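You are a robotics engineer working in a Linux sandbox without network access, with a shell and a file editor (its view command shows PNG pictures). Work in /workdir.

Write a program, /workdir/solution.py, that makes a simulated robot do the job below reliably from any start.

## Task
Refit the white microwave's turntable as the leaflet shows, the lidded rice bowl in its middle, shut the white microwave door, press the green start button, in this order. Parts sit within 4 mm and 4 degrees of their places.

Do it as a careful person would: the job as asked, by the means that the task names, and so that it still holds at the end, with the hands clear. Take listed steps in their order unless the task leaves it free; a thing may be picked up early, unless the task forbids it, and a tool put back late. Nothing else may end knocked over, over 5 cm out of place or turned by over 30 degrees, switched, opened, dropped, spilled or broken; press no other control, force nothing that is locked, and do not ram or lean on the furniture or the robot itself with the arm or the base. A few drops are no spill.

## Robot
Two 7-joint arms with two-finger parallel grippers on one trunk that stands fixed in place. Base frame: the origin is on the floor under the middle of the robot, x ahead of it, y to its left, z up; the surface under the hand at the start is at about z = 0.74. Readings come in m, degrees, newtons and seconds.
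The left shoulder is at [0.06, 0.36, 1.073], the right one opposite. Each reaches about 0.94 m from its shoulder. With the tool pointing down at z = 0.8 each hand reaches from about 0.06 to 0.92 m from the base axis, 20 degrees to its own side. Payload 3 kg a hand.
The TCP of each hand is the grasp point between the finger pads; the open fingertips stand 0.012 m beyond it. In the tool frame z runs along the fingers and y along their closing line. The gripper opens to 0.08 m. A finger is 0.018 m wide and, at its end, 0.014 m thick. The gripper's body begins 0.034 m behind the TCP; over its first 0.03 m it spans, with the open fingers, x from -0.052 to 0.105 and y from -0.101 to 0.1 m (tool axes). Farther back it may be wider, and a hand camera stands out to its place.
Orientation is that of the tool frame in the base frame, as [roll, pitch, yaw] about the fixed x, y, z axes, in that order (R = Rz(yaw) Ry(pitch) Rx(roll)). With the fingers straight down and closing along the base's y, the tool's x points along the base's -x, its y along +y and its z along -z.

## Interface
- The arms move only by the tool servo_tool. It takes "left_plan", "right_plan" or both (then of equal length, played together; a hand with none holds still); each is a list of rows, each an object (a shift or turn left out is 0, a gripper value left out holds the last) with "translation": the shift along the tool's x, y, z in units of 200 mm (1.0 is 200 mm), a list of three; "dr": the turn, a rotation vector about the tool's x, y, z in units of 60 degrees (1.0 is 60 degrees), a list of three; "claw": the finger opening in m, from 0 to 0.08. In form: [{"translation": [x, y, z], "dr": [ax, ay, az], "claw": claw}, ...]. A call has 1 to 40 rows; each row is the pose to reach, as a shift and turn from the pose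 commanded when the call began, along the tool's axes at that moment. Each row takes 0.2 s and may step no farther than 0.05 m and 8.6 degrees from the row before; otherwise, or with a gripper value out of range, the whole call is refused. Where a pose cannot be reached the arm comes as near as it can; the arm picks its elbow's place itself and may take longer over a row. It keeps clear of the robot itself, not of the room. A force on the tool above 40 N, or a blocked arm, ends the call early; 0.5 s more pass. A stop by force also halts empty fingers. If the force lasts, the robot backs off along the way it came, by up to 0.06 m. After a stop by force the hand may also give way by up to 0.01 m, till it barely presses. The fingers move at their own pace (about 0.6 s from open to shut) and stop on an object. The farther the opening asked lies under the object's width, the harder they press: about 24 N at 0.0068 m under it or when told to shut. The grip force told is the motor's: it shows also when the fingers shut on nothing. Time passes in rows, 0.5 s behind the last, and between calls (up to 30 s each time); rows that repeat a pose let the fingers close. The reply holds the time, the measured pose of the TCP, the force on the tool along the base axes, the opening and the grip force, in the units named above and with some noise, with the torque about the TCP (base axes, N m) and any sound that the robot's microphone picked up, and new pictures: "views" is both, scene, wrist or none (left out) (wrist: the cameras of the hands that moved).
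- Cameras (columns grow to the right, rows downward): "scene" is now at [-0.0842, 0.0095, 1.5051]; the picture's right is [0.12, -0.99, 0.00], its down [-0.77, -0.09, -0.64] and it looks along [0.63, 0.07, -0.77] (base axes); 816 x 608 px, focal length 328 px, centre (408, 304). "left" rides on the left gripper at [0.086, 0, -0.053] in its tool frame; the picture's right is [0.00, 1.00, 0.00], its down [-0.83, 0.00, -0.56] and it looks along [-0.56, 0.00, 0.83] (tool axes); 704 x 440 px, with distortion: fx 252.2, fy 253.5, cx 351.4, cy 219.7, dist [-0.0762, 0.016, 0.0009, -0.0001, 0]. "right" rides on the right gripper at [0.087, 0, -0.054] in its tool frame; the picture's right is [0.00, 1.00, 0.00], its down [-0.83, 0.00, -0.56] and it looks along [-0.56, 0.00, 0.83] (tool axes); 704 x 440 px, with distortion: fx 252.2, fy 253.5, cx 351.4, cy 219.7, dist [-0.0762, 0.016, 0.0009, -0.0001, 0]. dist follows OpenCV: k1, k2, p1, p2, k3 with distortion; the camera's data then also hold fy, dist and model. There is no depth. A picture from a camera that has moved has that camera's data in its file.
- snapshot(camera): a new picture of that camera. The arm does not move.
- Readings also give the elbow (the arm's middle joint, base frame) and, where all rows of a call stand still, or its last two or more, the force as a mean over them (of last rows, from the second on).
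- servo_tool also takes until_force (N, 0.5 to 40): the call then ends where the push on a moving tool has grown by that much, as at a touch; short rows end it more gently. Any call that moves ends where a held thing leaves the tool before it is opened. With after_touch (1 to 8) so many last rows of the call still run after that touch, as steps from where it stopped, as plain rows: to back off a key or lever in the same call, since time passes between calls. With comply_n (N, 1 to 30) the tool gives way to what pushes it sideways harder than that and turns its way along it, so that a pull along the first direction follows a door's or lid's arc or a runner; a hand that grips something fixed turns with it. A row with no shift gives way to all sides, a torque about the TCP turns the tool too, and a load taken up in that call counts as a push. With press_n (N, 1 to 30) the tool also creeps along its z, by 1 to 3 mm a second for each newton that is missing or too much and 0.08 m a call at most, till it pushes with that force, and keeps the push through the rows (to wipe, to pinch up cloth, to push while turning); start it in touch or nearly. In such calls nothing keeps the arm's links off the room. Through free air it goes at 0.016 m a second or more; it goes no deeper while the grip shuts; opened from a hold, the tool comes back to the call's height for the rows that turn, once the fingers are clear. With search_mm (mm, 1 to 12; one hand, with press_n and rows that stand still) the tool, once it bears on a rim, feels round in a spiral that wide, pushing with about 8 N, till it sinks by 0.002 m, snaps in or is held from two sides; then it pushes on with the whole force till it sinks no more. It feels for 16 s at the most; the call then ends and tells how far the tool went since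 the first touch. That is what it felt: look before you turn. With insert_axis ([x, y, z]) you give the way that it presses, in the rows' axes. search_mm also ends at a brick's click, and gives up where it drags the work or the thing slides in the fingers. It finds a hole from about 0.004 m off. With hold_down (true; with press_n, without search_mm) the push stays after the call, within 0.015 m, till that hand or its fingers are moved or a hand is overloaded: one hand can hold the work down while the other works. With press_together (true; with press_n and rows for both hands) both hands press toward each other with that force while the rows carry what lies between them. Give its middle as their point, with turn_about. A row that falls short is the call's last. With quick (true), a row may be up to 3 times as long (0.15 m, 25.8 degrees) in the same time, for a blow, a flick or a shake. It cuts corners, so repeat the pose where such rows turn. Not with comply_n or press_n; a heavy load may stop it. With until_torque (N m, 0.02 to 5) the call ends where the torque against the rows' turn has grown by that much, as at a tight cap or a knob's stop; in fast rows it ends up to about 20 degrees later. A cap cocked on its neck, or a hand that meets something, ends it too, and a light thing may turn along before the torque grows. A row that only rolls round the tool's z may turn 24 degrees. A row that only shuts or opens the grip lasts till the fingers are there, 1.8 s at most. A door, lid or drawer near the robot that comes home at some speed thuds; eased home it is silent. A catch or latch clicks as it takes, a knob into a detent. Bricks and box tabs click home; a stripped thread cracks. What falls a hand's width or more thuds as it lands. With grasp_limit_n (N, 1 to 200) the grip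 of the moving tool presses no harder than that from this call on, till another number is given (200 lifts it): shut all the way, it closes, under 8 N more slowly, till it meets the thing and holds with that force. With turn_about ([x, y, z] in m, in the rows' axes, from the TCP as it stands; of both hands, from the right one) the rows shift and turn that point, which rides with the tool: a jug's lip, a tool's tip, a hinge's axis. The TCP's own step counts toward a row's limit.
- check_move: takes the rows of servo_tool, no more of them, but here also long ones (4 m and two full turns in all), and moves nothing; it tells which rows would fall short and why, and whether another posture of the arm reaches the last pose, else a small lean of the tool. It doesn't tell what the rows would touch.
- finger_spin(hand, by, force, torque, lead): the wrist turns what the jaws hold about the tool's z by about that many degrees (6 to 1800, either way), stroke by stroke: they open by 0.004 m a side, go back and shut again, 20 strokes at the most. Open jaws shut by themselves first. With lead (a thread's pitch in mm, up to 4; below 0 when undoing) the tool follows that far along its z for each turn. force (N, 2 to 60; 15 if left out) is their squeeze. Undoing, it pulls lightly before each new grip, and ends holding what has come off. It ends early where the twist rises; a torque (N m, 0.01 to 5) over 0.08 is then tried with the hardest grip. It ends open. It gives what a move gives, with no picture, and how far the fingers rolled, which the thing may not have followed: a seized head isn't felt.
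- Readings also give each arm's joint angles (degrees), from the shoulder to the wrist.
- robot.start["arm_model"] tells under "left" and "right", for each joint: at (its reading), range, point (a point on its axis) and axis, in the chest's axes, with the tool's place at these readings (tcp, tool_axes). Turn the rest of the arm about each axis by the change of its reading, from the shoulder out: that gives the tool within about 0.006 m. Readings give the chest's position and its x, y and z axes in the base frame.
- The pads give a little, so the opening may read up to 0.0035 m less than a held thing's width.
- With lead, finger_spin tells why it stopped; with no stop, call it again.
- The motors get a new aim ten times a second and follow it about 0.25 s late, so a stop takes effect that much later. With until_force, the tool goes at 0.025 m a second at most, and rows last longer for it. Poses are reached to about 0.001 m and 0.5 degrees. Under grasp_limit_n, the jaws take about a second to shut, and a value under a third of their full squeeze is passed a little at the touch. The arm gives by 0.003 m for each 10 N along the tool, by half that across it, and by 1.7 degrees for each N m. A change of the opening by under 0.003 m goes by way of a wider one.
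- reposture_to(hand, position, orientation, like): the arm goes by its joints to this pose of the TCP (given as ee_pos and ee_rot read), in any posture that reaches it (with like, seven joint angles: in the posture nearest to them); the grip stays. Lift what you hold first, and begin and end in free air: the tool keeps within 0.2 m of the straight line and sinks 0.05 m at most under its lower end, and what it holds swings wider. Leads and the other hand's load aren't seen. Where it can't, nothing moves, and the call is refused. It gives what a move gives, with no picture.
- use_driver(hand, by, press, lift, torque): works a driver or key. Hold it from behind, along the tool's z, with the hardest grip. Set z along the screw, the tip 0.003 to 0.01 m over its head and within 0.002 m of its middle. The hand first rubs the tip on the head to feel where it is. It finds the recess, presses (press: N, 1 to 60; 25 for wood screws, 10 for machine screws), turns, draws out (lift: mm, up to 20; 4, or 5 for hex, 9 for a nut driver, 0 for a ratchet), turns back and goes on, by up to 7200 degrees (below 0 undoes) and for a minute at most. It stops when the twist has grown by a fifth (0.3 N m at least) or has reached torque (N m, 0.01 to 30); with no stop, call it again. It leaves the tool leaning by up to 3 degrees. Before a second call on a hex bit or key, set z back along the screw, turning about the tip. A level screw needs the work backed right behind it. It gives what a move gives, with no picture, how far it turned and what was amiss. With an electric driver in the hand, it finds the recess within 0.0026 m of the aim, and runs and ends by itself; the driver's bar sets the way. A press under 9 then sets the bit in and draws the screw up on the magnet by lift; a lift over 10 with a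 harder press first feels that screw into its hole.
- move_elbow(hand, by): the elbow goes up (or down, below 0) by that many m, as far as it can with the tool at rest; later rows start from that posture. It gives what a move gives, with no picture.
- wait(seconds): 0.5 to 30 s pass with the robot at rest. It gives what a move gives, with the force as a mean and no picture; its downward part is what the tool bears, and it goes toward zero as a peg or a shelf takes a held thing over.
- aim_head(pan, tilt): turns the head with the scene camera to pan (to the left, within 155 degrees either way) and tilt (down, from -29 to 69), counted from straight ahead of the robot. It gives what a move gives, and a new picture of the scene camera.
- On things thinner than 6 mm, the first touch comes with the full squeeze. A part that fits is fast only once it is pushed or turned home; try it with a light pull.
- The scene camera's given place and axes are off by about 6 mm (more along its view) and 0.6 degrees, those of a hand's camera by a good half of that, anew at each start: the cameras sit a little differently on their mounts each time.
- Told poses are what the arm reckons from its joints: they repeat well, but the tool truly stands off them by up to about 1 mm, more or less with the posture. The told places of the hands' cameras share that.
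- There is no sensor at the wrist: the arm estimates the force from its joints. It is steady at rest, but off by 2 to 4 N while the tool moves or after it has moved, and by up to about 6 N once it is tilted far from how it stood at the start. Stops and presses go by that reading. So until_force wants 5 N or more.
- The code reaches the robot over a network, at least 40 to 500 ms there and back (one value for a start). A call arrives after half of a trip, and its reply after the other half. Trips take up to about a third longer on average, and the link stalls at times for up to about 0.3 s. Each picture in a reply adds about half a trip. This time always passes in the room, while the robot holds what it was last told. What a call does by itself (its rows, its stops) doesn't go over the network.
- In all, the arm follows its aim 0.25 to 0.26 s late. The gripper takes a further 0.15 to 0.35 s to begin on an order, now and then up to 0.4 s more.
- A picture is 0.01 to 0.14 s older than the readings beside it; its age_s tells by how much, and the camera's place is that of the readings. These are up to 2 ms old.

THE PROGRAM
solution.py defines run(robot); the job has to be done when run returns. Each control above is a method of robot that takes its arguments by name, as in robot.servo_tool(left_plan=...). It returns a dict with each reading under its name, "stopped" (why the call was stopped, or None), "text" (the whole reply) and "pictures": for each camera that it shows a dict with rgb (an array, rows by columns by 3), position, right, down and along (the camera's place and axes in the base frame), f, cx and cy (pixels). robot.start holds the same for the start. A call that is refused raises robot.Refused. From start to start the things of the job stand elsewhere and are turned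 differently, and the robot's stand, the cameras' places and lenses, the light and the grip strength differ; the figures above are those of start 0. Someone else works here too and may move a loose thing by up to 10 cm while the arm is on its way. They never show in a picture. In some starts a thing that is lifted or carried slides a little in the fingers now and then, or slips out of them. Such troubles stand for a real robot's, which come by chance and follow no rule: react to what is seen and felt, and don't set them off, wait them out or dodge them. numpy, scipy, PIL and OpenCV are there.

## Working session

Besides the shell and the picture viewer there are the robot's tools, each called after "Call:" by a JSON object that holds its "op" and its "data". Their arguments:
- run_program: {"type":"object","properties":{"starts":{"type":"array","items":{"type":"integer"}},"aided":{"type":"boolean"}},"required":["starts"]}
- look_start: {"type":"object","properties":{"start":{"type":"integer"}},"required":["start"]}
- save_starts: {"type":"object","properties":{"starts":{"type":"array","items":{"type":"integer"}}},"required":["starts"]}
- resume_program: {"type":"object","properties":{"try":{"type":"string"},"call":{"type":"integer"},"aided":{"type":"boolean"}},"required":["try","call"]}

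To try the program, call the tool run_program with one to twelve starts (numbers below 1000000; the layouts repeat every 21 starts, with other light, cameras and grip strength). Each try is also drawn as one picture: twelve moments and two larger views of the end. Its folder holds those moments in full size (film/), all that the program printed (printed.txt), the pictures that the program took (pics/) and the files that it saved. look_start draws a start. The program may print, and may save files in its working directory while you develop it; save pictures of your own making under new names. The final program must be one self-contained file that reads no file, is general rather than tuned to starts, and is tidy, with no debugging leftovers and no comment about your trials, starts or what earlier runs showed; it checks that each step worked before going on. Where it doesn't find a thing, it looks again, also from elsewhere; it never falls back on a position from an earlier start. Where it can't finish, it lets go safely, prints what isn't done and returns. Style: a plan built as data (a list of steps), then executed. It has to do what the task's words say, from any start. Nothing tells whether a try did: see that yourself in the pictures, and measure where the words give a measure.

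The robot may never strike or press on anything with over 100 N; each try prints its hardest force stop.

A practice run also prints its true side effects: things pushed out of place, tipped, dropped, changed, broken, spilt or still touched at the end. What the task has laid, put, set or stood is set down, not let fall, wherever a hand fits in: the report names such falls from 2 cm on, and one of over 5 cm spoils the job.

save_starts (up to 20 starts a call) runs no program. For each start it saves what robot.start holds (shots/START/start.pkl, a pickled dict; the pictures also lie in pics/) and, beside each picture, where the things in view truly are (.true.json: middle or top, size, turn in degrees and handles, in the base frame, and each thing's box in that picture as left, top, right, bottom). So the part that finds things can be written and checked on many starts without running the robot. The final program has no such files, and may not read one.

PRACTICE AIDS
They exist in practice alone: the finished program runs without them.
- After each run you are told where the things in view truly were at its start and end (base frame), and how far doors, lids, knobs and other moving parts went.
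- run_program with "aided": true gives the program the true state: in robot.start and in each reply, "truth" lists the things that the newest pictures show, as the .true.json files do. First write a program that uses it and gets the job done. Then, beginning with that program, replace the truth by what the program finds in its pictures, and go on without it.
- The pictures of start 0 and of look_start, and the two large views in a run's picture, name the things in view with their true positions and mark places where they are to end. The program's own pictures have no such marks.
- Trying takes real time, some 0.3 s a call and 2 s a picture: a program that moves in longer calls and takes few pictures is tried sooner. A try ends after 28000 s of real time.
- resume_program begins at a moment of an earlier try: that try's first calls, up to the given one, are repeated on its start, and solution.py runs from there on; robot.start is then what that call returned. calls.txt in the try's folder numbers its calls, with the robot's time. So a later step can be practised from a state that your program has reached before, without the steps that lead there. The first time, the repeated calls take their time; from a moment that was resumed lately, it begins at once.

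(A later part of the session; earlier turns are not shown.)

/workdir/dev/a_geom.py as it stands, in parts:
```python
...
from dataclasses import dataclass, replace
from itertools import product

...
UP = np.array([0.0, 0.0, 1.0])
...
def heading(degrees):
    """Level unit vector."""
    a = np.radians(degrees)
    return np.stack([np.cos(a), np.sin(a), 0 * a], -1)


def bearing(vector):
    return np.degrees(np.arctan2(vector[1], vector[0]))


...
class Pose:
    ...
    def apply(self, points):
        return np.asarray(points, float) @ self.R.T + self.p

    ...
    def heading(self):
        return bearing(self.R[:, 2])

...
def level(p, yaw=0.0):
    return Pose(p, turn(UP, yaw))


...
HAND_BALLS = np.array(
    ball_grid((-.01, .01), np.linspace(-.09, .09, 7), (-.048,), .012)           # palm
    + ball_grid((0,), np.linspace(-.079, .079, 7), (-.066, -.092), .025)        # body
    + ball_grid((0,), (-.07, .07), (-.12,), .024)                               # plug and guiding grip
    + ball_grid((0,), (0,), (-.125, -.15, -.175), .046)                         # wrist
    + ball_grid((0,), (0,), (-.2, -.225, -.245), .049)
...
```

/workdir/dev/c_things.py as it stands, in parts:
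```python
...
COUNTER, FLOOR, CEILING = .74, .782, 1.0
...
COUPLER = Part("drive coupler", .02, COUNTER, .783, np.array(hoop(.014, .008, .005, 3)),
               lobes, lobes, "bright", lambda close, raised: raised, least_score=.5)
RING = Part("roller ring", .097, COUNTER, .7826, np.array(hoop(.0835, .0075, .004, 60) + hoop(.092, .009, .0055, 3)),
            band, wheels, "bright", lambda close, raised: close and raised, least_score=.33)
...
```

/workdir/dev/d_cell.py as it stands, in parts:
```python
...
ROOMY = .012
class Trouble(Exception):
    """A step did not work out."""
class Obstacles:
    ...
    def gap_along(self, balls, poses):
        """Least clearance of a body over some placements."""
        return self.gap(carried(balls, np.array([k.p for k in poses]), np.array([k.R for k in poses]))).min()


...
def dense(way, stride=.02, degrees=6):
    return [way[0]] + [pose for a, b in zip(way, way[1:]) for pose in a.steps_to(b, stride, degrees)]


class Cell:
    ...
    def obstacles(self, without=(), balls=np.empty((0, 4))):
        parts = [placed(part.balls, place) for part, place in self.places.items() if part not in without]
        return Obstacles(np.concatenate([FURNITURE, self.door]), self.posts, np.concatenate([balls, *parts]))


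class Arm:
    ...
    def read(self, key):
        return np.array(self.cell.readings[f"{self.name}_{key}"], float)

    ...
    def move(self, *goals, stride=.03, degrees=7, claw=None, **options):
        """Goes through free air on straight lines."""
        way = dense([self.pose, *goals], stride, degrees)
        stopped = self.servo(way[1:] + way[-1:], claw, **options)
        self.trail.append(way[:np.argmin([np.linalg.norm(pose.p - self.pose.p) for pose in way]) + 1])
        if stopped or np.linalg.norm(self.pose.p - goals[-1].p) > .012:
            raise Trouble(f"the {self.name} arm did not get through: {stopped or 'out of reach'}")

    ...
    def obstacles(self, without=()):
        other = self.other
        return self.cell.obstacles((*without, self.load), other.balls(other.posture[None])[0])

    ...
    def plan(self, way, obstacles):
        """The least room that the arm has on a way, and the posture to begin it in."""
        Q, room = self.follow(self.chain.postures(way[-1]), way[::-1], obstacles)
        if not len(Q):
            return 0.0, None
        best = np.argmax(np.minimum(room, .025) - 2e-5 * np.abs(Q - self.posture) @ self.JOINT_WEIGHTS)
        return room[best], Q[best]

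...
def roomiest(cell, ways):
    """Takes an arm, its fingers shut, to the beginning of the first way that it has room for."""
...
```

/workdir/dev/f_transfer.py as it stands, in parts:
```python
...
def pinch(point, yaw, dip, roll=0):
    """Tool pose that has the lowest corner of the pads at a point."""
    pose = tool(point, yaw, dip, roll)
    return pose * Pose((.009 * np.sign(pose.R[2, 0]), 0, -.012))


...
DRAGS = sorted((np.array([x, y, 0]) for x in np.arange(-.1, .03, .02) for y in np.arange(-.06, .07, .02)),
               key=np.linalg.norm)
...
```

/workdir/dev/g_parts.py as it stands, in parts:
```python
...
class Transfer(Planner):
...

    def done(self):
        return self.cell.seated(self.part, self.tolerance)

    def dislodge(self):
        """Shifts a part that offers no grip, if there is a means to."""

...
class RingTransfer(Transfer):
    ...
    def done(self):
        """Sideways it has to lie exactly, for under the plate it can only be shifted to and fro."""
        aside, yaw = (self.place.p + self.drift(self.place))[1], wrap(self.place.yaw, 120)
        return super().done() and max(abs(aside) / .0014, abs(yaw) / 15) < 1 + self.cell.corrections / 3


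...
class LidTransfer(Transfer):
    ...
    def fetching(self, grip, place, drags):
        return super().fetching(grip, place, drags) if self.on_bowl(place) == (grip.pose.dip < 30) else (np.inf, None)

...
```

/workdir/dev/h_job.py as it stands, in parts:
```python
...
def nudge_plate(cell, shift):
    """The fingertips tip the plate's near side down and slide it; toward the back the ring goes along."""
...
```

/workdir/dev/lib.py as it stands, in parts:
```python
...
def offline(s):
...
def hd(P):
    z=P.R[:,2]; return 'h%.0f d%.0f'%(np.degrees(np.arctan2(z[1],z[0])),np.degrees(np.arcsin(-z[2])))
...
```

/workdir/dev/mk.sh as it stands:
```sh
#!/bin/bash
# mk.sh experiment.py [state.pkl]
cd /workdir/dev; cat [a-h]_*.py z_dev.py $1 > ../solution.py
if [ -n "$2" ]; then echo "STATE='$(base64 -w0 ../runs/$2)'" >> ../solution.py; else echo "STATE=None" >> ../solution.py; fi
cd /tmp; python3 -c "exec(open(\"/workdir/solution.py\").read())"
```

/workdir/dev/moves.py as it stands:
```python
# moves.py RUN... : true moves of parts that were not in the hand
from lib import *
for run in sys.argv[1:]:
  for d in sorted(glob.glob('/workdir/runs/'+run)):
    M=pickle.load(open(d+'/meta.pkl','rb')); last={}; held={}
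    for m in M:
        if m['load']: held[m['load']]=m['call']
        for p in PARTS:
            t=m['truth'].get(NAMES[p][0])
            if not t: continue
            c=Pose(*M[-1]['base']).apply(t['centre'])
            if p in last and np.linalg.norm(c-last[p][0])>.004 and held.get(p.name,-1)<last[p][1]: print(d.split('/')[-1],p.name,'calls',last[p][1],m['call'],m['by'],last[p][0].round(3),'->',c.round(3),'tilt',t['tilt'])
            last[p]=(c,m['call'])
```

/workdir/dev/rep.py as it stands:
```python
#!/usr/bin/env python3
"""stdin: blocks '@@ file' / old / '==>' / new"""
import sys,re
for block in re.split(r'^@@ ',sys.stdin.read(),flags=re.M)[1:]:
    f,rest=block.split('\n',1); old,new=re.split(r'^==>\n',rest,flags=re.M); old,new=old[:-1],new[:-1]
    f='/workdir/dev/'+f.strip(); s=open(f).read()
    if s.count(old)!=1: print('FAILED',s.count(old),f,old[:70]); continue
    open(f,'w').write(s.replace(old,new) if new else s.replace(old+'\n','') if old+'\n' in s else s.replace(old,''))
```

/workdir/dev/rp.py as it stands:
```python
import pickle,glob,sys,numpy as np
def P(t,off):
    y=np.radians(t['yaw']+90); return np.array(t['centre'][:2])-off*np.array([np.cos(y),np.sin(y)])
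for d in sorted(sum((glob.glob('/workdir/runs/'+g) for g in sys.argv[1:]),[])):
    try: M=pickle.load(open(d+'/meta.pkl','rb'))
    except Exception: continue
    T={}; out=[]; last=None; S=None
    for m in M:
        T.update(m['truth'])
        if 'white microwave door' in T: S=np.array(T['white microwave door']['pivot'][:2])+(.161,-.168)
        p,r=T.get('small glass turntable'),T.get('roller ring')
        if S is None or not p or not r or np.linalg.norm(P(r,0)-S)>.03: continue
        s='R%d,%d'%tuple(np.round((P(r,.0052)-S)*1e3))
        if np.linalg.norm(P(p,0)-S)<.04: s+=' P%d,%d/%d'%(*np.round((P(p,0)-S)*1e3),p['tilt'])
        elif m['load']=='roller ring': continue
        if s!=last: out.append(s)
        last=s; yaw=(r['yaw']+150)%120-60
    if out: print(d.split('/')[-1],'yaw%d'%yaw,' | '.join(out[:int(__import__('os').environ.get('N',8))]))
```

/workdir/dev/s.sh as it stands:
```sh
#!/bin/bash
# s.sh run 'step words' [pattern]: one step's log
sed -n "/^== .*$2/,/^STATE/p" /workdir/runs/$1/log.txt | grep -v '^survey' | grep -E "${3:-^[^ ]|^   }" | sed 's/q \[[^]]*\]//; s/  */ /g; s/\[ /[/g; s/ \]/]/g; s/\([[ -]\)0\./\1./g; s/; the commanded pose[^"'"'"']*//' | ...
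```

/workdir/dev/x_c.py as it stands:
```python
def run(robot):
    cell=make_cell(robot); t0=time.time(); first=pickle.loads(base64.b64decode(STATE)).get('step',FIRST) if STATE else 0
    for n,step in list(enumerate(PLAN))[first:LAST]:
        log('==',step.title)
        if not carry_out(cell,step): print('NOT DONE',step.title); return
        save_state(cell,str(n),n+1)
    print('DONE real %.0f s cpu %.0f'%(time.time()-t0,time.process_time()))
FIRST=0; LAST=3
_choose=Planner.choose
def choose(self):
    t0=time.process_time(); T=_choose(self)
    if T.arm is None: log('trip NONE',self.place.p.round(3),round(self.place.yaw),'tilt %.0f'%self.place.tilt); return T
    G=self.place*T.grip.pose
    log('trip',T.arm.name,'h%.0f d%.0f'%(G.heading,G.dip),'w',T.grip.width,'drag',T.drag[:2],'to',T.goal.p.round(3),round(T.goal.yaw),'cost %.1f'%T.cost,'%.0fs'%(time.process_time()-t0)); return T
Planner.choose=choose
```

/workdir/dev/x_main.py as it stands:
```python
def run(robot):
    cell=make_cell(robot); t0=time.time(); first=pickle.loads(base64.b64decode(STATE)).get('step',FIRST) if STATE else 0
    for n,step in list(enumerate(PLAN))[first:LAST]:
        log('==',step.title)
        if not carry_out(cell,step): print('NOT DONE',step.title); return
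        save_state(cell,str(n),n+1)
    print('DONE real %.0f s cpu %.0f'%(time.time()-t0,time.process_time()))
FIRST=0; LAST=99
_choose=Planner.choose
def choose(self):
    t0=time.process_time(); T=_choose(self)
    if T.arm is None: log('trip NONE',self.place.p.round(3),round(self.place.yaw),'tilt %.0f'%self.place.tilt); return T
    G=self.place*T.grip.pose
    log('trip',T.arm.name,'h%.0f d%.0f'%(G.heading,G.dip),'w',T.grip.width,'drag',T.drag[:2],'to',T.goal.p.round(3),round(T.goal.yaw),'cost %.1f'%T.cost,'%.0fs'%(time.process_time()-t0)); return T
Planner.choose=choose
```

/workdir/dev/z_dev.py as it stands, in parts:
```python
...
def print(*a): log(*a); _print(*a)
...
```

```bash
cd /workdir/dev; grep "survey drive" ../runs/050_start27/log.txt | sed 's/  */ /g'; ./s.sh 050_start27 "on the shaft" . | awk '/other way/{f=1} f' | sed -n '9,62p' | cut -c1-125;  sed 's/LAST=99/LAST=4/' x_main.py > x_c.py; ./mk.sh x_c.py 048_start43/state_2.pkl
```

```text
survey drive coupler [-0.3626 0.0477 0.74 ] -50 0.56 ERR [-3.2 6.1 -0.1] -60 true [-0.359 0.042 0.74 ] yaw 129 tilt 180
survey drive coupler [-0.3622 0.0476 0.74 ] -51 0.54 ERR [-2.9 6. -0.1] -60 true [-0.359 0.042 0.74 ] yaw 129 tilt 180
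survey drive coupler [-0.3349 -0.0259 0.74 ] 17 0.75 ERR [ 0.9 2.1 -0.1] 1 true [-0.336 -0.028 0.74 ] yaw 136 tilt 0
survey drive coupler [-0.337 -0.2783 0.74 ] 21 0.52 ERR [ 2. 1.5 -0.1] 0 true [-0.339 -0.28 0.74 ] yaw 140 tilt 0
 #33 r repo t251 [-.3308 -.1702 .9995] h-0 d50 F [.3 -2.3 -.5] o0.0797 g0 off 2 
 #34 r serv t252 [-.3292 -.1702 1.0002] h-0 d50 F [-.7 -1.5 -1.1] o0.0797 g0 
trip right h69 d44 w .0337 drag [. .] to [-.321 -.03 .766] 60 cost .9 0s
 #36 r serv t259 [-.3292 -.1702 1.0002] h-0 d50 F [-.4 -1.6 -1.] o0.0797 g0 
 #37 r repo t261 [-.346 -.1412 .8779] h-3 d53 F [.3 -2.5 -.1] o0.0797 g0 off 7 
 #38 r repo t263 [-.3885 -.048 .8338] h33 d55 F [-1.2 -2.6 -1.4] o0.0797 g0 off 2 
 #39 r repo t265 [-.375 .0153 .8216] h69 d44 F [-2.2 -.7 -1.] o0.0797 g0 off 3 
 #40 r serv t267 [-.3742 .0151 .8] h69 d44 F [-.4 .3 .9] o0.0797 g0 
confirm [-.0028 .0007 .] .55 ERR [-5.6 6.6 -.1] -59 true [-.359 .042 .74] yaw 129 tilt 180
 #42 r serv t270 [-.3743 .0152 .8001] h69 d44 F [-1. .5 .6] o0.0478 g0 
 #43 r serv t272 [-.3707 .0321 .77] h70 d44 F [-.9 .7 .1] o0.0478 g0 
confirm [.0001 .0001 .] .73 ERR [-5.5 6.7 -.1] -60 true [-.359 .042 .74] yaw 129 tilt 180
 #45 r serv t277 [-.3679 .0396 .7573] h69 d44 F [-1.9 .1 .8] o0.0478 g0 
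 #46 r serv t279 [-.3679 .0397 .7573] h69 d44 F [-2. -.1 .3] o0.0335 g42 
 #47 r serv t281 [-.3684 .0388 .8201] h69 d44 F [-.4 . -1.8] o0.0334 g42 
load [-.0002 .0002 -.0037] tilt 2.0 .79 ERR [-5.4 6.9 -3.] -60 true [-.36 .041 .802] yaw 129 tilt 179
 #49 r serv t288 [-.34 -.0291 .7955] h0 d14 F [. .2 -1.6] o0.0334 g42 
 #50 r serv t294 [-.3396 -.0305 .7591] h-0 d14 F [-.1 -1.2 -1.9] o0.0334 g42 
 #51 r serv t296 [-.3396 -.0306 .7591] h-0 d14 F [. -1.4 -1.8] o0.0394 g0 
 #52 r serv t298 [-.3738 -.0303 .7871] h-0 d14 F [.7 -.2 -3.3] o0.0394 g0 
 #53 r serv t304 [-.3296 -.171 1.] h1 d50 F [-.4 -.2 -2.5] o0.0394 g0 
 #54 r serv t306 [-.3297 -.1709 1.] h1 d50 F [-.5 .1 -2.] o0.0794 g0 
trip right h-13 d48 w .03 drag [. .] to [-.34 -.28 .74] 20 cost 8.3 6s
 #56 r serv t320 [-.3615 -.024 .8031] h-14 d48 F [.4 -1.1 -2.7] o0.0794 g0 
confirm [-.0014 -.0016 .] .45 ERR [-.5 .5 -.1] 0 true [-.336 -.028 .74] yaw 136 tilt 0
 #58 r serv t323 [-.3614 -.0242 .8031] h-14 d48 F [.9 -.4 -2.2] o0.0444 g0 
 #59 r serv t326 [-.3462 -.0301 .7707] h-14 d48 F [-.4 -1. -.5] o0.0444 g0 
confirm [-.0002 -.0002 .] .65 ERR [-.7 .3 -.1] 1 true [-.336 -.028 .74] yaw 136 tilt 0
 #61 r serv t330 [-.3387 -.0312 .7566] h-13 d48 F [-.5 -1. -.8] o0.0444 g0 
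 #62 r serv t332 [-.3389 -.0313 .7571] h-13 d48 F [.3 -1.1 -.7] o0.0293 g14 
 #63 r serv t335 [-.3392 -.0315 .8201] h-13 d48 F [-.5 -.7 -2.9] o0.0293 g14 
load [.0001 .0006 -.0004] tilt .4 .65 ERR [-.8 -.3 -.5] -0 true [-.336 -.027 .803] yaw 135 tilt 2
 #65 r serv t341 [-.3431 -.2844 .8205] h-8 d48 F [-.7 -.8 -.9] o0.0292 g14 
 #66 r serv t342 [-.342 -.2848 .8206] h-7 d48 F [-.2 -1.3 -1.6] o0.0293 g14 
load [. .0001 .0004] tilt .9 .64 ERR [-.8 .6 .4] -0 true [-.339 -.281 .803] yaw 140 tilt 2
 #68 r serv t346 [-.3425 -.2839 .7732] h-7 d48 F [.6 -.3 -.8] o0.0293 g14 
 #69 r serv t349 [-.3419 -.2843 .7574] h-7 d48 F [1.2 -1.1 -.7] o0.0292 g14 {'stopped': "stopped in row 13 (right hand): the 
 #70 r serv t351 [-.3419 -.2842 .7574] h-7 d48 F [1.1 -1.2 -.8] o0.0362 g0 
 #71 r serv t353 [-.3653 -.2813 .8031] h-7 d48 F [.3 -1.6 -2.6] o0.0362 g0 
 #72 r serv t356 [-.33 -.1699 1.0002] h0 d50 F [-.3 -.9 -1.4] o0.0362 g0 
 #73 r serv t358 [-.33 -.1701 1.0001] h0 d50 F [-.2 -.6 -1.5] o0.0798 g0 
trip left h21 d40 w .0337 drag [. .] to [. . .783] 20 cost 7.2 0s
 #75 r serv t366 [-.33 -.1701 1.0001] h0 d50 F [-.6 -.6 -1.7] o0.0798 g0 
 #76 r repo t369 [-.2933 -.3499 1.1957] h-49 d51 F [2.2 -1.3 -2.5] o0.0798 g0 off 0 
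 #77 r repo t372 [-.4722 -.3719 1.3118] h-0 d90 F [1.7 -.7 -2.] o0.0798 g0 off 0 
 #78 l serv t374 [-.4744 .3485 1.3112] h-90 d90 F [-1.3 2.1 -2.4] o0.0478 g0 
 #79 l repo t377 [-.3002 .1763 1.2226] h120 d82 F [-3.7 2.5 -.5] o0.0478 g0 off 1 
 #80 l repo t379 [-.3161 -.1082 1.0361] h65 d67 F [-.7 1.4 -.8] o0.0478 g0 off 3 
 #81 l repo t381 [-.3315 -.1848 .8996] h43 d55 F [-4.6 -1.3 -1.] o0.0478 g0 off 3 
 #82 l repo t382 [-.3716 -.2512 .7995] h21 d40 F [-2. .8 -1.7] o0.0478 g0 off 3 
 #83 l serv t384 [-.3732 -.2916 .7992] h21 d40 F [-3.2 -.4 .1] o0.0478 g0 
confirm [-.0046 .0001 .] .84 ERR [-2.6 1.6 -.1] -0 true [-.339 -.28 .74] yaw 140 tilt 0
 #85 l serv t387 [-.3731 -.2914 .7989] h21 d40 F [-2.7 -1.2 .3] o0.0478 g0 
 #86 l serv t389 [-.3584 -.2848 .7691] h20 d40 F [-4.7 -.8 -2.4] o0.0478 g0 
```

Call:
{"op": "resume_program", "data": {"try": "048_start43", "call": 71, "aided": true}}

```text
start 43: the program crashed; ended at 167 s after 2 calls; force stops 0; side effects: none; picture: runs/051_start43/film.png
truly, at the start (base frame, m): roller ring middle [0.495, 0.232, 0.747], turned -84.0 degrees; small glass turntable middle [0.638, -0.291, 0.784], turned -93.0 degrees; bowl of lemon rice middle [0.442, 0.026, 0.767], turned -90.0 degrees; splatter lid middle [0.544, -0.112, 0.758], turned -93.0 degrees; drive coupler middle [0.533, 0.124, 0.746], turned -86.0 degrees; white microwave door middle [0.402, 0.315, 0.89], turned to 90.0 degrees (shut 0.0, open 90.0); green start button middle [0.566, -0.085, 0.812], slid to -0.0 (shut 0.0, open 0.003); white microwave time dial middle [0.559, -0.063, 0.89], turned to 0.0 degrees (shut 0.0, open 300.0); turntable leaflet middle [0.766, 0.098, 1.153], turned -93.0 degrees; red stop button middle [0.566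, -0.041, 0.812], slid to -0.0 (shut 0.0, open 0.003); drying stand middle [0.638, -0.291, 0.76], turned -93.0 degrees
truly, at the end (base frame, m): roller ring middle [0.484, 0.294, 0.747], turned -84.0 degrees; small glass turntable middle [0.638, -0.291, 0.784], turned -93.0 degrees; bowl of lemon rice middle [0.442, 0.026, 0.767], turned -90.0 degrees; splatter lid middle [0.544, -0.112, 0.758], turned -93.0 degrees; drive coupler middle [0.734, 0.161, 0.789], turned -72.0 degrees; white microwave door middle [0.402, 0.315, 0.89], turned to 90.0 degrees (shut 0.0, open 90.0); green start button middle [0.566, -0.085, 0.812], slid to -0.0 (shut 0.0, open 0.003); white microwave time dial middle [0.559, -0.063, 0.89], turned to 0.0 degrees (shut 0.0, open 300.0); red stop button middle [0.566, -0.041, 0.812], slid to -0.0 (shut 0.0, open 0.003); turntable leaflet middle [0.766, 0.098, 1.153], turned -93.0 degrees; drying stand middle [0.638, -0.291, 0.76], turned -93.0 degrees
truly, parts that move: white microwave door turns from 0 (shut) to 90 (open) degrees: 90 at the start, 90 to 90 on the way, 90 at the end; green start button slides from 0 (shut) to 3 (open) mm: -0 at the start, -0 to -0 on the way, -0 at the end; white microwave time dial turns from 0 (shut) to 300 (open) degrees: 0 at the start, 0 to 0 on the way, 0 at the end; red stop button slides from 0 (shut) to 3 (open) mm: -0 at the start, -0 to -0 on the way, -0 at the end
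Traceback (most recent call last):
  File "solution.py", line 1932, in run
    if not carry_out(cell,step): print('NOT DONE',step.title); return
           ~~~~~~~~~^^^^^^^^^^^
  File "solution.py", line 1836, in carry_out
    if step.act(cell, attempt):
       ~~~~~~~~^^^^^^^^^^^^^^^
  File "solution.py", line 1744, in act
    transfer.run(trip)
    ~~~~~~~~~~~~^^^^^^
  File "solution.py", line 1205, in run
    self.dislodge()
    ~~~~~~~~~~~~~^^
  File "solution.py", line 1456, in dislodge
    ways += [way] * (self.around.gap_along(HAND_BALLS, dense(way)) > .005)
            ~~~~~~^~~~~~~~~~~~~~~~~~~~~~~~~~~~~~~~~~~~~~~~~~~~~~~~~~~~~~~~
TypeError: can't multiply sequence by non-int of type 'numpy.bool'
```

```bash
cd /workdir/dev; python3 - <<'E'
s=open('g_parts.py').read()
a=s.index('''    def dislodge(self):
        """The fingertips reach'''); b=s.index('''    def done(self):
        """Sideways''')
s=s[:a]+'''    def rakes(self, shift):
        """Yields the ways on which the shut fingers can reach into the ring and draw it along."""
        pull = heading(bearing(shift))
        for yaw, dip in product(range(90, -61, -30), (42, 55)):
            hook = pinch(self.place.p + pull * .05 + UP * .003, yaw, dip)
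            end = hook + (shift + pull * .01)
            way = [hook + UP * .04, hook, end + pull * .01, end, end + UP * .04]
            if self.around.gap_along(HAND_BALLS, dense(way)) > .005:
                yield way

    def dislodge(self):
        """The ring is raked to the nearest place where it can be gripped."""
        shifts = (shift for shift in 1.5 * np.array(self.drags)[1:]
                  if self.around.gap_along(RING.balls, [self.place + (shift + UP * .002)]) > 0
                  and any(self.fetching(grip, self.place + shift, DRAGS[:13])[0] < 4 for grip in self.grips))
        arm, way = roomiest(self.cell, list(islice((way for shift in shifts for way in self.rakes(shift)), 10)))
        arm.move(*way[1:], stride=.006)

'''+s[b:]
open('g_parts.py','w').write(s)
E
sed -i 's/^from itertools import product/from itertools import islice, product/' a_geom.py
cat > t50.py <<'E'
from lib import *
import lib,time
def rm(c,ways):
    for e in (ROOMY,0):
      for w,a in product(ways,c.arms[::-1]):
        if a.plan(w,c.obstacles())[0]>e: raise Trouble('%d ways %s %s shift %s'%(len(ways),a.name,hd(w[0]),(w[2].p-w[1].p).round(3)))
    raise Trouble('none of %d'%len(ways))
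lib.roomiest=rm
for s,x,y in ((1,-.252,.134),(1,-.252,.16),(2,-.2,.125),(2,-.15,.12),(12,-.3,.15),(12,-.13,.05),(11,-.17,.14),(11,-.11,0),(5,-.33,.13),(7,-.12,.11)):
    c=offline(s); c.places[COUPLER]=level((0,0,.783),20); c.places[RING]=level((x,y,.74),6); t=RingTransfer(c); t0=time.time()
    T=t.choose(); t1=time.time()
    try: t.dislodge()
    except Trouble as e: print(s,x,y,'cost %.1f'%T.cost,e,'%.0f+%.0fs'%(t1-t0,time.time()-t1))
E
python3 t50.py
```

```text
1 -0.252 0.134 cost inf 1 ways right h90 d42 shift [-0.074 -0.074  0.   ] 3+4s
1 -0.252 0.16 cost inf none of 0 2+5s
2 -0.2 0.125 cost inf 3 ways right h90 d42 shift [-0.107 -0.071  0.   ] 3+5s
2 -0.15 0.12 cost inf none of 0 2+4s
12 -0.3 0.15 cost inf none of 0 3+6s
12 -0.13 0.05 cost 12.3 8 ways right h30 d42 shift [-0.08  0.    0.  ] 2+6s
11 -0.17 0.14 cost inf none of 0 3+5s
11 -0.11 0 cost inf 1 ways right h30 d42 shift [-0.109  0.036  0.   ] 2+4s
5 -0.33 0.13 cost inf 10 ways right h90 d42 shift [-0.039 -0.078  0.   ] 3+6s
7 -0.12 0.11 cost inf none of 0 3+3s
```

```bash
cd /workdir/dev; python3 - <<'E'
s=open('g_parts.py').read()
a=s.index('''    def rakes(self, shift):'''); b=s.index('''    def done(self):
        """Sideways''')
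s=s[:a]+'''    def dislodge(self):
        """The shut fingers reach into the ring and draw it toward the open counter."""
        ways = []
        for drag in sorted(DRAGS[9:], key=lambda drag: np.linalg.norm(self.place.p + drag - OPEN_COUNTER)):
            if self.within or self.around.gap_along(RING.balls, [self.place + (drag + UP * .002)]) < 0:
                continue
            pull = heading(bearing(drag))
            hook = self.place.p + pull * .058 + UP * .003
            for yaw, first_dip, last_dip in product(range(90, -61, -30), (40, 60), (40, 60, 80)):
                first, last = pinch(hook, yaw, first_dip), pinch(hook + drag, yaw, last_dip)
                way = [first + UP * .04, first, last + pull * .01, last, last + UP * .04]
                if len(ways) < 12 and self.around.gap_along(HAND_BALLS, dense(way)) > .004:
                    ways.append(way)
        arm, way = roomiest(self.cell, ways)
        arm.move(*way[1:], stride=.006)

'''+s[b:]
open('g_parts.py','w').write(s)
E
sed -i 's/^from itertools import islice, product/from itertools import product/' a_geom.py
python3 rep.py <<'E'
@@ f_transfer.py
STAGING_SPOTS = list(
==>
OPEN_COUNTER = np.array([-.28, -.02, COUNTER])
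STAGING_SPOTS = list(
E
cat > t50.py <<'E'
from lib import *
import lib,time
def rm(c,ways):
    for e in (ROOMY,0):
      for w,a in product(ways,c.arms[::-1]):
        if a.plan(w,c.obstacles())[0]>e:
            k=lambda P:P.apply((-.009,0,.012)); c.places[RING]=c.places[RING]+(k(w[3])-k(w[1])); raise Trouble('%s %s>%s to %s'%(a.name,hd(w[0]),hd(w[3]),c.places[RING].p[:2].round(3)))
    raise Trouble('none of %d'%len(ways))
lib.roomiest=rm
for s,x,y in ((1,-.252,.134),(1,-.252,.16),(2,-.2,.125),(2,-.15,.12),(12,-.3,.15),(11,-.17,.14),(11,-.11,0),(5,-.33,.13),(7,-.12,.11),(0,-.24,.17)):
    c=offline(s); c.places[COUPLER]=level((0,0,.783),20); c.places[RING]=level((x,y,.74),6); o=''
    for k in range(3):
        t=RingTransfer(c); T=t.choose()
        if T.arm: o+=' cost %.1f'%T.cost; break
        try: t.dislodge()
        except Trouble as e: o+=' | %s'%e
    print(s,x,y,o)
E
python3 t50.py
```

```text
1 -0.252 0.134  | right h90 d40>h90 d80 to [-0.272  0.074] cost 14.6
1 -0.252 0.16  | right h90 d40>h90 d60 to [-0.272  0.1  ] cost 31.7
2 -0.2 0.125  | right h90 d40>h90 d60 to [-0.28   0.065] cost 11.9
2 -0.15 0.12  | right h60 d40>h60 d40 to [-0.25  0.08] cost 19.8
12 -0.3 0.15  | right h90 d40>h90 d60 to [-0.28  0.09] cost 11.8
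11 -0.17 0.14  | right h60 d40>h60 d60 to [-0.23  0.08] cost 20.3
11 -0.11 0  | left h30 d40>h30 d60 to [-0.21  0.02] cost 6.1
5 -0.33 0.13  | right h90 d40>h90 d80 to [-0.31  0.07] cost 10.4
7 -0.12 0.11  | none of 0 | none of 0 | none of 0
0 -0.24 0.17  | none of 0 | none of 0 | none of 0
```

```bash
cd /workdir/dev; python3 rep.py <<'E'
@@ g_parts.py
pull * .058 + UP * .003
            for yaw, first_dip, last_dip in product(range(90, -61, -30), (40, 60), (40, 60, 80)):
==>
pull * .06 + UP * .004
            for yaw, first_dip, last_dip in product((90, 65, 45, 25, 0, -30), (37, 60), (40, 60, 80)):
@@ g_parts.py
dense(way)) > .004:
==>
dense(way)) > .003:
E
python3 t50.py; ./mk.sh x_c.py 048_start43/state_2.pkl
```

```text
1 -0.252 0.134  | right h90 d37>h90 d80 to [-0.272  0.074] cost 14.6
1 -0.252 0.16  | right h90 d37>h90 d60 to [-0.272  0.1  ] cost 31.7
2 -0.2 0.125  | right h90 d37>h90 d60 to [-0.28   0.065] cost 11.9
2 -0.15 0.12  | right h45 d37>h45 d60 to [-0.21  0.06] cost 8.8
12 -0.3 0.15  | right h90 d37>h90 d60 to [-0.28  0.09] cost 11.8
11 -0.17 0.14  | right h65 d37>h65 d40 to [-0.27  0.08] cost 20.2
11 -0.11 0  | left h25 d37>h25 d60 to [-0.21  0.02] cost 6.1
5 -0.33 0.13  | right h90 d37>h90 d80 to [-0.31  0.07] cost 10.4
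7 -0.12 0.11  | none of 0 | none of 0 | none of 0
0 -0.24 0.17  | right h90 d37>h90 d60 to [-0.26  0.11] | right h90 d60>h90 d80 to [-0.28  0.05] cost 7.1
```

Call:
{"op": "resume_program", "data": {"try": "048_start43", "call": 71, "aided": true}}

```text
start 43: the program ran to its end; ended at 371 s after 86 calls; force stops 0; side effects: none; picture: runs/052_start43/film.png
truly, at the start (base frame, m): roller ring middle [0.495, 0.232, 0.747], turned -84.0 degrees; small glass turntable middle [0.638, -0.291, 0.784], turned -93.0 degrees; bowl of lemon rice middle [0.442, 0.026, 0.767], turned -90.0 degrees; splatter lid middle [0.544, -0.112, 0.758], turned -93.0 degrees; drive coupler middle [0.533, 0.124, 0.746], turned -86.0 degrees; white microwave door middle [0.402, 0.315, 0.89], turned to 90.0 degrees (shut 0.0, open 90.0); green start button middle [0.566, -0.085, 0.812], slid to -0.0 (shut 0.0, open 0.003); white microwave time dial middle [0.559, -0.063, 0.89], turned to 0.0 degrees (shut 0.0, open 300.0); turntable leaflet middle [0.766, 0.098, 1.153], turned -93.0 degrees; red stop button middle [0.566, -0.041, 0.812], slid to -0.0 (shut 0.0, open 0.003); drying stand middle [0.638, -0.291, 0.76], turned -93.0 degrees
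truly, at the end (base frame, m): roller ring middle [0.737, 0.159, 0.789], turned -99.0 degrees; bowl of lemon rice middle [0.47, 0.002, 0.767], turned -97.0 degrees; splatter lid middle [0.544, -0.112, 0.758], turned -93.0 degrees; drive coupler middle [0.734, 0.161, 0.789], turned -72.0 degrees; white microwave door middle [0.402, 0.315, 0.89], turned to 90.0 degrees (shut 0.0, open 90.0); green start button middle [0.566, -0.085, 0.812], slid to -0.0 (shut 0.0, open 0.003); turntable leaflet middle [0.766, 0.098, 1.153], turned -93.0 degrees
truly, parts that move: white microwave door turns from 0 (shut) to 90 (open) degrees: 90 at the start, 90 to 90 on the way, 90 at the end; green start button slides from 0 (shut) to 3 (open) mm: -0 at the start, -0 to -0 on the way, -0 at the end; white microwave time dial turns from 0 (shut) to 300 (open) degrees: 0 at the start, 0 to 0 on the way, 0 at the end; red stop button slides from 0 (shut) to 3 (open) mm: -0 at the start, -0 to -0 on the way, -0 at the end
lay the roller ring in its track: there was no free way to fetch the roller ring
DONE real 505 s cpu 62
```

```bash
cd /workdir/dev; ./s.sh 052_start43 "track" . | grep -v repo | head -52 | cut -c1-125; python3 moves.py '052_*'
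```

```text
== lay the roller ring in its track
 #72 r serv t166 [-.331 -.169 .9999] h-0 d50 F [.5 -.4 -.6] o0.0795 g0 
trip NONE [-.251 .133 .74] 6 tilt 0
 #74 r serv t185 [-.3308 -.1686 .9999] h-0 d50 F [.6 .2 -.1] o0.0000 g26 
 #75 r serv t187 [-.3308 -.1686 .9999] h-0 d50 F [.1 .1 .2] o0.0000 g26 
 #80 r serv t197 [-.2713 .0728 .7984] h90 d37 F [.6 -1.4 1.7] o0.0000 g26 
 #81 r serv t203 [-.29 .0226 .7977] h92 d80 F [1.6 .2 .6] o0.0000 g25 
lay the roller ring in its track: there was no free way to fetch the roller ring
 #82 r serv t206 [-.2906 -.0169 .8175] h92 d80 F [.9 .5 .8] o0.0000 g25 
 #86 r serv t214 [-.3304 -.17 .9991] h0 d50 F [1.9 -.4 -.1] o0.0000 g26 
 #87 r serv t216 [-.3304 -.17 .9992] h0 d50 F [2. -.8 .2] o0.0799 g0 
trip left h82 d42 w .006 drag [. -.04] to [. . .783] -30 cost 20.3 5s
trip right h-8 d42 w .006 drag [. -.04] to [. . .783] -20 cost 11.0 3s
 #89 r serv t235 [-.3645 -.1313 .8093] h-54 d17 F [-.5 -2.2 2.6] o0.0799 g0 
confirm [.0004 -.0006 .] .71 ERR [1.5 -.4 .5] -0 true [-.29 -.134 .739] yaw 0 tilt 0
 #91 r serv t238 [-.3644 -.1313 .8094] h-54 d17 F [-.4 -2.2 2.1] o0.0192 g0 
 #92 r serv t241 [-.3373 -.1633 .8089] h-54 d17 F [-.4 -1.1 1.6] o0.0192 g0 
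confirm [.0004 .0001 .] .71 ERR [1.9 -.3 .5] -0 true [-.29 -.134 .739] yaw 0 tilt 0
 #94 r serv t245 [-.337 -.1636 .7892] h-49 d30 F [-.7 -.8 2.4] o0.0192 g0 
 #95 r serv t246 [-.3368 -.1637 .7889] h-49 d30 F [. -2.5 2.] o0.0048 g33 
 #96 r serv t249 [-.3369 -.1641 .8682] h-49 d30 F [.5 -2.5 -1.2] o0.0048 g33 
load [.0071 -.0008 .0054] tilt 5.7 .68 ERR [2.5 .2 .1] 5 true [-.286 -.137 .824] yaw -4 tilt 5
 #98 r serv t252 [-.3167 -.1867 .8622] h-50 d30 F [-1. -1.5 -.6] o0.0048 g33 
load [-.0003 . -.0002] tilt 6.0 .66 ERR [2. -.5 .1] 5 true [-.265 -.16 .818] yaw -5 tilt 5
 #100 r serv t256 [-.3123 -.1847 .7959] h-54 d30 F [.6 -.6 -.6] o0.0048 g33 
 #101 r serv t258 [-.3124 -.1845 .7887] h-54 d30 F [-1.2 -.7 3.1] o0.0048 g33 
 #102 r serv t260 [-.3124 -.1846 .7885] h-54 d30 F [.2 -1.6 1.9] o0.0107 g0 
 #103 r serv t263 [-.337 -.1521 .8077] h-57 d16 F [-.8 -2.3 .9] o0.0107 g0 
 #104 r serv t266 [-.3285 -.1705 .9996] h-0 d50 F [1.1 . 1.1] o0.0107 g0 
 #105 r serv t268 [-.3289 -.1701 .9998] h-0 d50 F [.7 .7 1.2] o0.0799 g0 
trip right h-8 d42 w .006 drag [-.02 -.04] to [. . .783] -20 cost 11.0 2s
trip right h-8 d42 w .006 drag [. -.04] to [. . .783] -20 cost 11.0 3s
 #107 r serv t280 [-.3158 .0036 .7996] h-8 d42 F [.8 -1.8 1.7] o0.0799 g0 
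confirm [.0007 -.0005 .] .69 ERR [2.7 .5 .] -0 true [-.275 .081 .74] yaw 6 tilt 0
 #109 r serv t283 [-.3156 .0035 .7999] h-8 d42 F [1.1 -1. 1.4] o0.0204 g0 
 #110 r serv t286 [-.2956 .0012 .7699] h-8 d42 F [1.4 -.9 1.9] o0.0204 g0 
confirm [.0002 . .] .63 ERR [2.9 .5 .] -0 true [-.275 .081 .74] yaw 6 tilt 0
 #112 r serv t289 [-.2889 -.0008 .7571] h-9 d42 F [1. -1. 1.7] o0.0204 g0 
 #113 r serv t290 [-.2888 -.0007 .7573] h-10 d42 F [1. -1.3 1.5] o0.0059 g33 
 #114 r serv t293 [-.3092 -.0412 .8198] h-10 d42 F [1.9 -.5 .7] o0.0059 g33 
load [.0009 .0003 .0016] tilt .5 .71 ERR [1.7 .1 1.5] -0 true [-.293 .041 .803] yaw 5 tilt 0
 #116 r serv t297 [-.3261 -.0674 .8182] h-34 d42 F [1.2 -.4 1.8] o0.0059 g33 
 #117 r serv t298 [-.325 -.0673 .818] h-34 d42 F [.8 -1.7 1.6] o0.0059 g33 
load [.0002 .0002 .0007] tilt .5 .66 ERR [1.9 . 1.6] -0 true [-.276 . .802] yaw -20 tilt 1
 #119 r serv t304 [-.0503 -.0676 .8138] h-34 d42 F [1. -1.4 1.1] o0.0059 g33 
load [. -.0005 -.0012] tilt .8 .69 ERR [2.5 -.5 1.1] -0 true [-.002 -. .797] yaw -20 tilt 1
 ref [-.0003 -.0004 .783] .66
 #121 r serv t306 [-.0514 -.0665 .8138] h-34 d42 F [.9 -.6 2.4] o0.0059 g33 
 #122 r serv t309 [-.0509 -.0657 .7991] h-34 d42 F [-.3 -2.1 4.4] o0.0059 g33 
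 #123 r serv t310 [-.0507 -.0646 .7992] h-34 d42 F [4. 1.7 3.1] o0.0111 g0 
 #124 r serv t313 [-.0728 -.0511 .8218] h-34 d42 F [.3 -1.3 .8] o0.0118 g0 
 #125 r serv t315 [-.1298 -.0009 .8614] h0 d20 F [1.4 . 1.8] o0.0118 g0 
052_start43 roller ring calls 73 88 ['look_from', 'find'] [-0.248  0.134  0.747] -> [-0.27   0.082  0.747] tilt 0
```

```bash
cd /workdir/dev; python3 rep.py <<'E'
@@ h_job.py
    elif max(ring_off, -plate[0]) > max(close, .0034) and ring[0] > .0015 and not laden:
==>
    elif max(ring_off, -plate[0] - .0006) > close + .0001 and ring[0] > .0015 and not laden:
@@ h_job.py
        nudge_plate(cell, (min(-plate[0], max(-plate[0] - ring[0], 0) / 2), -plate[1], 0))
==>
        x, y, _ = plate * (-.55 if laden else -1)
        nudge_plate(cell, (min(x, max(x - ring[0], 0) / 2), y, 0))
E
grep STATE ../runs/049_start68/log.txt | cut -c1-30; sed 's/LAST=99/LAST=6/' x_main.py > x_c.py; ./mk.sh x_c.py 049_start68/state_4.pkl
```

```text
STATE 0 call 15 t 25.1 (array(
STATE 1 call 17 t 28.2 
STATE 2 call 45 t 85.4 
STATE 3 call 106 t 201.4 
STATE 4 call 137 t 268.3 
STATE 5 call 139 t 270.2 
STATE 6 call 166 t 316.1 
STATE 7 call 209 t 398.2 
STATE 8 call 211 t 400.2 
STATE 9 call 224 t 435.6 
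STATE 10 call 238 t 460.7 
```

Call:
{"op": "resume_program", "data": {"try": "049_start68", "call": 137, "aided": true}}

```text
start 68: the program ran to its end; ended at 334 s after 29 calls; force stops 0; side effects: none; picture: runs/053_start68/film.png
truly, at the start (base frame, m): roller ring middle [0.574, 0.146, 0.747], turned 60.0 degrees; small glass turntable middle [0.637, -0.397, 0.784], turned -98.0 degrees; bowl of lemon rice middle [0.525, -0.058, 0.767], turned -83.0 degrees; splatter lid middle [0.558, -0.211, 0.758], turned -98.0 degrees; drive coupler middle [0.442, -0.212, 0.746], turned -107.0 degrees; white microwave door middle [0.452, 0.215, 0.89], turned to 90.0 degrees (shut 0.0, open 90.0); green start button middle [0.616, -0.185, 0.812], slid to -0.0 (shut 0.0, open 0.003); turntable leaflet middle [0.767, 0.005, 1.153], turned -90.0 degrees; white microwave time dial middle [0.609, -0.163, 0.89], turned to 0.0 degrees (shut 0.0, open 300.0); drying stand middle [0.637, -0.397, 0.76], turned -98.0 degrees; red stop button middle [0.616, -0.141, 0.812], slid to -0.0 (shut 0.0, open 0.003)
truly, at the end (base frame, m): roller ring middle [0.779, 0.064, 0.789], turned 32.0 degrees; small glass turntable middle [0.783, 0.059, 0.8], turned -82.0 degrees; bowl of lemon rice middle [0.525, -0.058, 0.767], turned -83.0 degrees; splatter lid middle [0.558, -0.211, 0.758], turned -98.0 degrees; drive coupler middle [0.785, 0.061, 0.789], turned -80.0 degrees; white microwave door middle [0.452, 0.215, 0.89], turned to 90.0 degrees (shut 0.0, open 90.0); green start button middle [0.616, -0.185, 0.812], slid to -0.0 (shut 0.0, open 0.003); red stop button middle [0.616, -0.141, 0.812], slid to -0.0 (shut 0.0, open 0.003); white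 microwave time dial middle [0.609, -0.163, 0.89], turned to 0.0 degrees (shut 0.0, open 300.0); turntable leaflet middle [0.767, 0.005, 1.153], turned -90.0 degrees
truly, parts that move: white microwave door turns from 0 (shut) to 90 (open) degrees: 90 at the start, 90 to 90 on the way, 90 at the end; green start button slides from 0 (shut) to 3 (open) mm: -0 at the start, -0 to -0 on the way, -0 at the end; white microwave time dial turns from 0 (shut) to 300 (open) degrees: 0 at the start, 0 to 0 on the way, 0 at the end; red stop button slides from 0 (shut) to 3 (open) mm: -0 at the start, -0 to -0 on the way, -0 at the end
DONE real 175 s cpu 11
```

```bash
cd /workdir/dev; ./s.sh 053_start68 "centre the" | cut -c1-150; N=20 python3 rp.py '053_*'
```

```text
== centre the turntable and its ring
inspect roller ring [.0027 .0003 .7826] 1 .54 ERR [-. -.3 .7] 0 true [.003 .001 .782] yaw 120 tilt 0
inspect glass turntable [.0017 -.0025 .796] 11 .54 ERR [2.6 -1.6 .1] 1 true [-.001 -.001 .796] yaw 9 tilt 0
trip right h-1 d-5 w .008 drag [. .] to [. . .796] 12 cost .1 0s
confirm [-.0019 .0019 .] .53 ERR [.7 .3 .1] 0 true [-.001 -.001 .796] yaw 9 tilt 0
load [-.0003 .0019 -.0017] tilt 7.0 .56 ERR [-.5 2.4 3.7] -1 true [.007 -.003 .803] yaw 8 tilt 5  ring [1.7 .6] coupler 13 F [-2.2 .8 -4.7]
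load [.001 -.0023 -.0032] tilt 5.5 .72 ERR [.4 .1 .6] 1 true [.007 -.003 .803] yaw 8 tilt 5  ring [1.7 .6] coupler 13 F [-2.2 .8 -4.7]
load [.0001 -.0001 .0005] tilt 5.5 .72 ERR [.5 -.1 .8] 4 true [. . .803] yaw 8 tilt 5  ring [-5.2 1.6] coupler 13 F [-.7 .6 -4.7]
load [.0037 .0009 -.003] tilt 1.7 .49 ERR [5. 1.9 .7] 1 true [-.001 -.001 .797] yaw 8 tilt 1  ring [-6.1 .6] coupler 13 F [-2.1 .6 1.]
inspect roller ring [-.0063 .0001 .7826] 2 .57 ERR [-.2 -.5 .7] 0 true [-.006 .001 .782] yaw 122 tilt 0
inspect glass turntable [-.0017 -.0014 .796] 10 .52 ERR [2.2 -1.4 .1] 2 true [-.004 . .796] yaw 8 tilt 0
nudge [.0063 -.0002 .]
inspect roller ring [-.0003 .0003 .7826] 2 .56 ERR [-.2 -.4 .7] 0 true [-. .001 .782] yaw 122 tilt 0
inspect glass turntable [.0026 -.0014 .796] 8 .54 ERR [1.5 -1.5 .1] -1 true [.001 . .796] yaw 8 tilt 0
STATE 5 call 166 t 333.6 
053_start68 yaw2 R4,-1 P0,-2/0 | R3,-1 P8,-4/5 | R-4,1 P1,-1/5 | R-5,0 P0,-2/1 | R-5,0 P-3,-1/0 | R1,0 P2,-1/0
```

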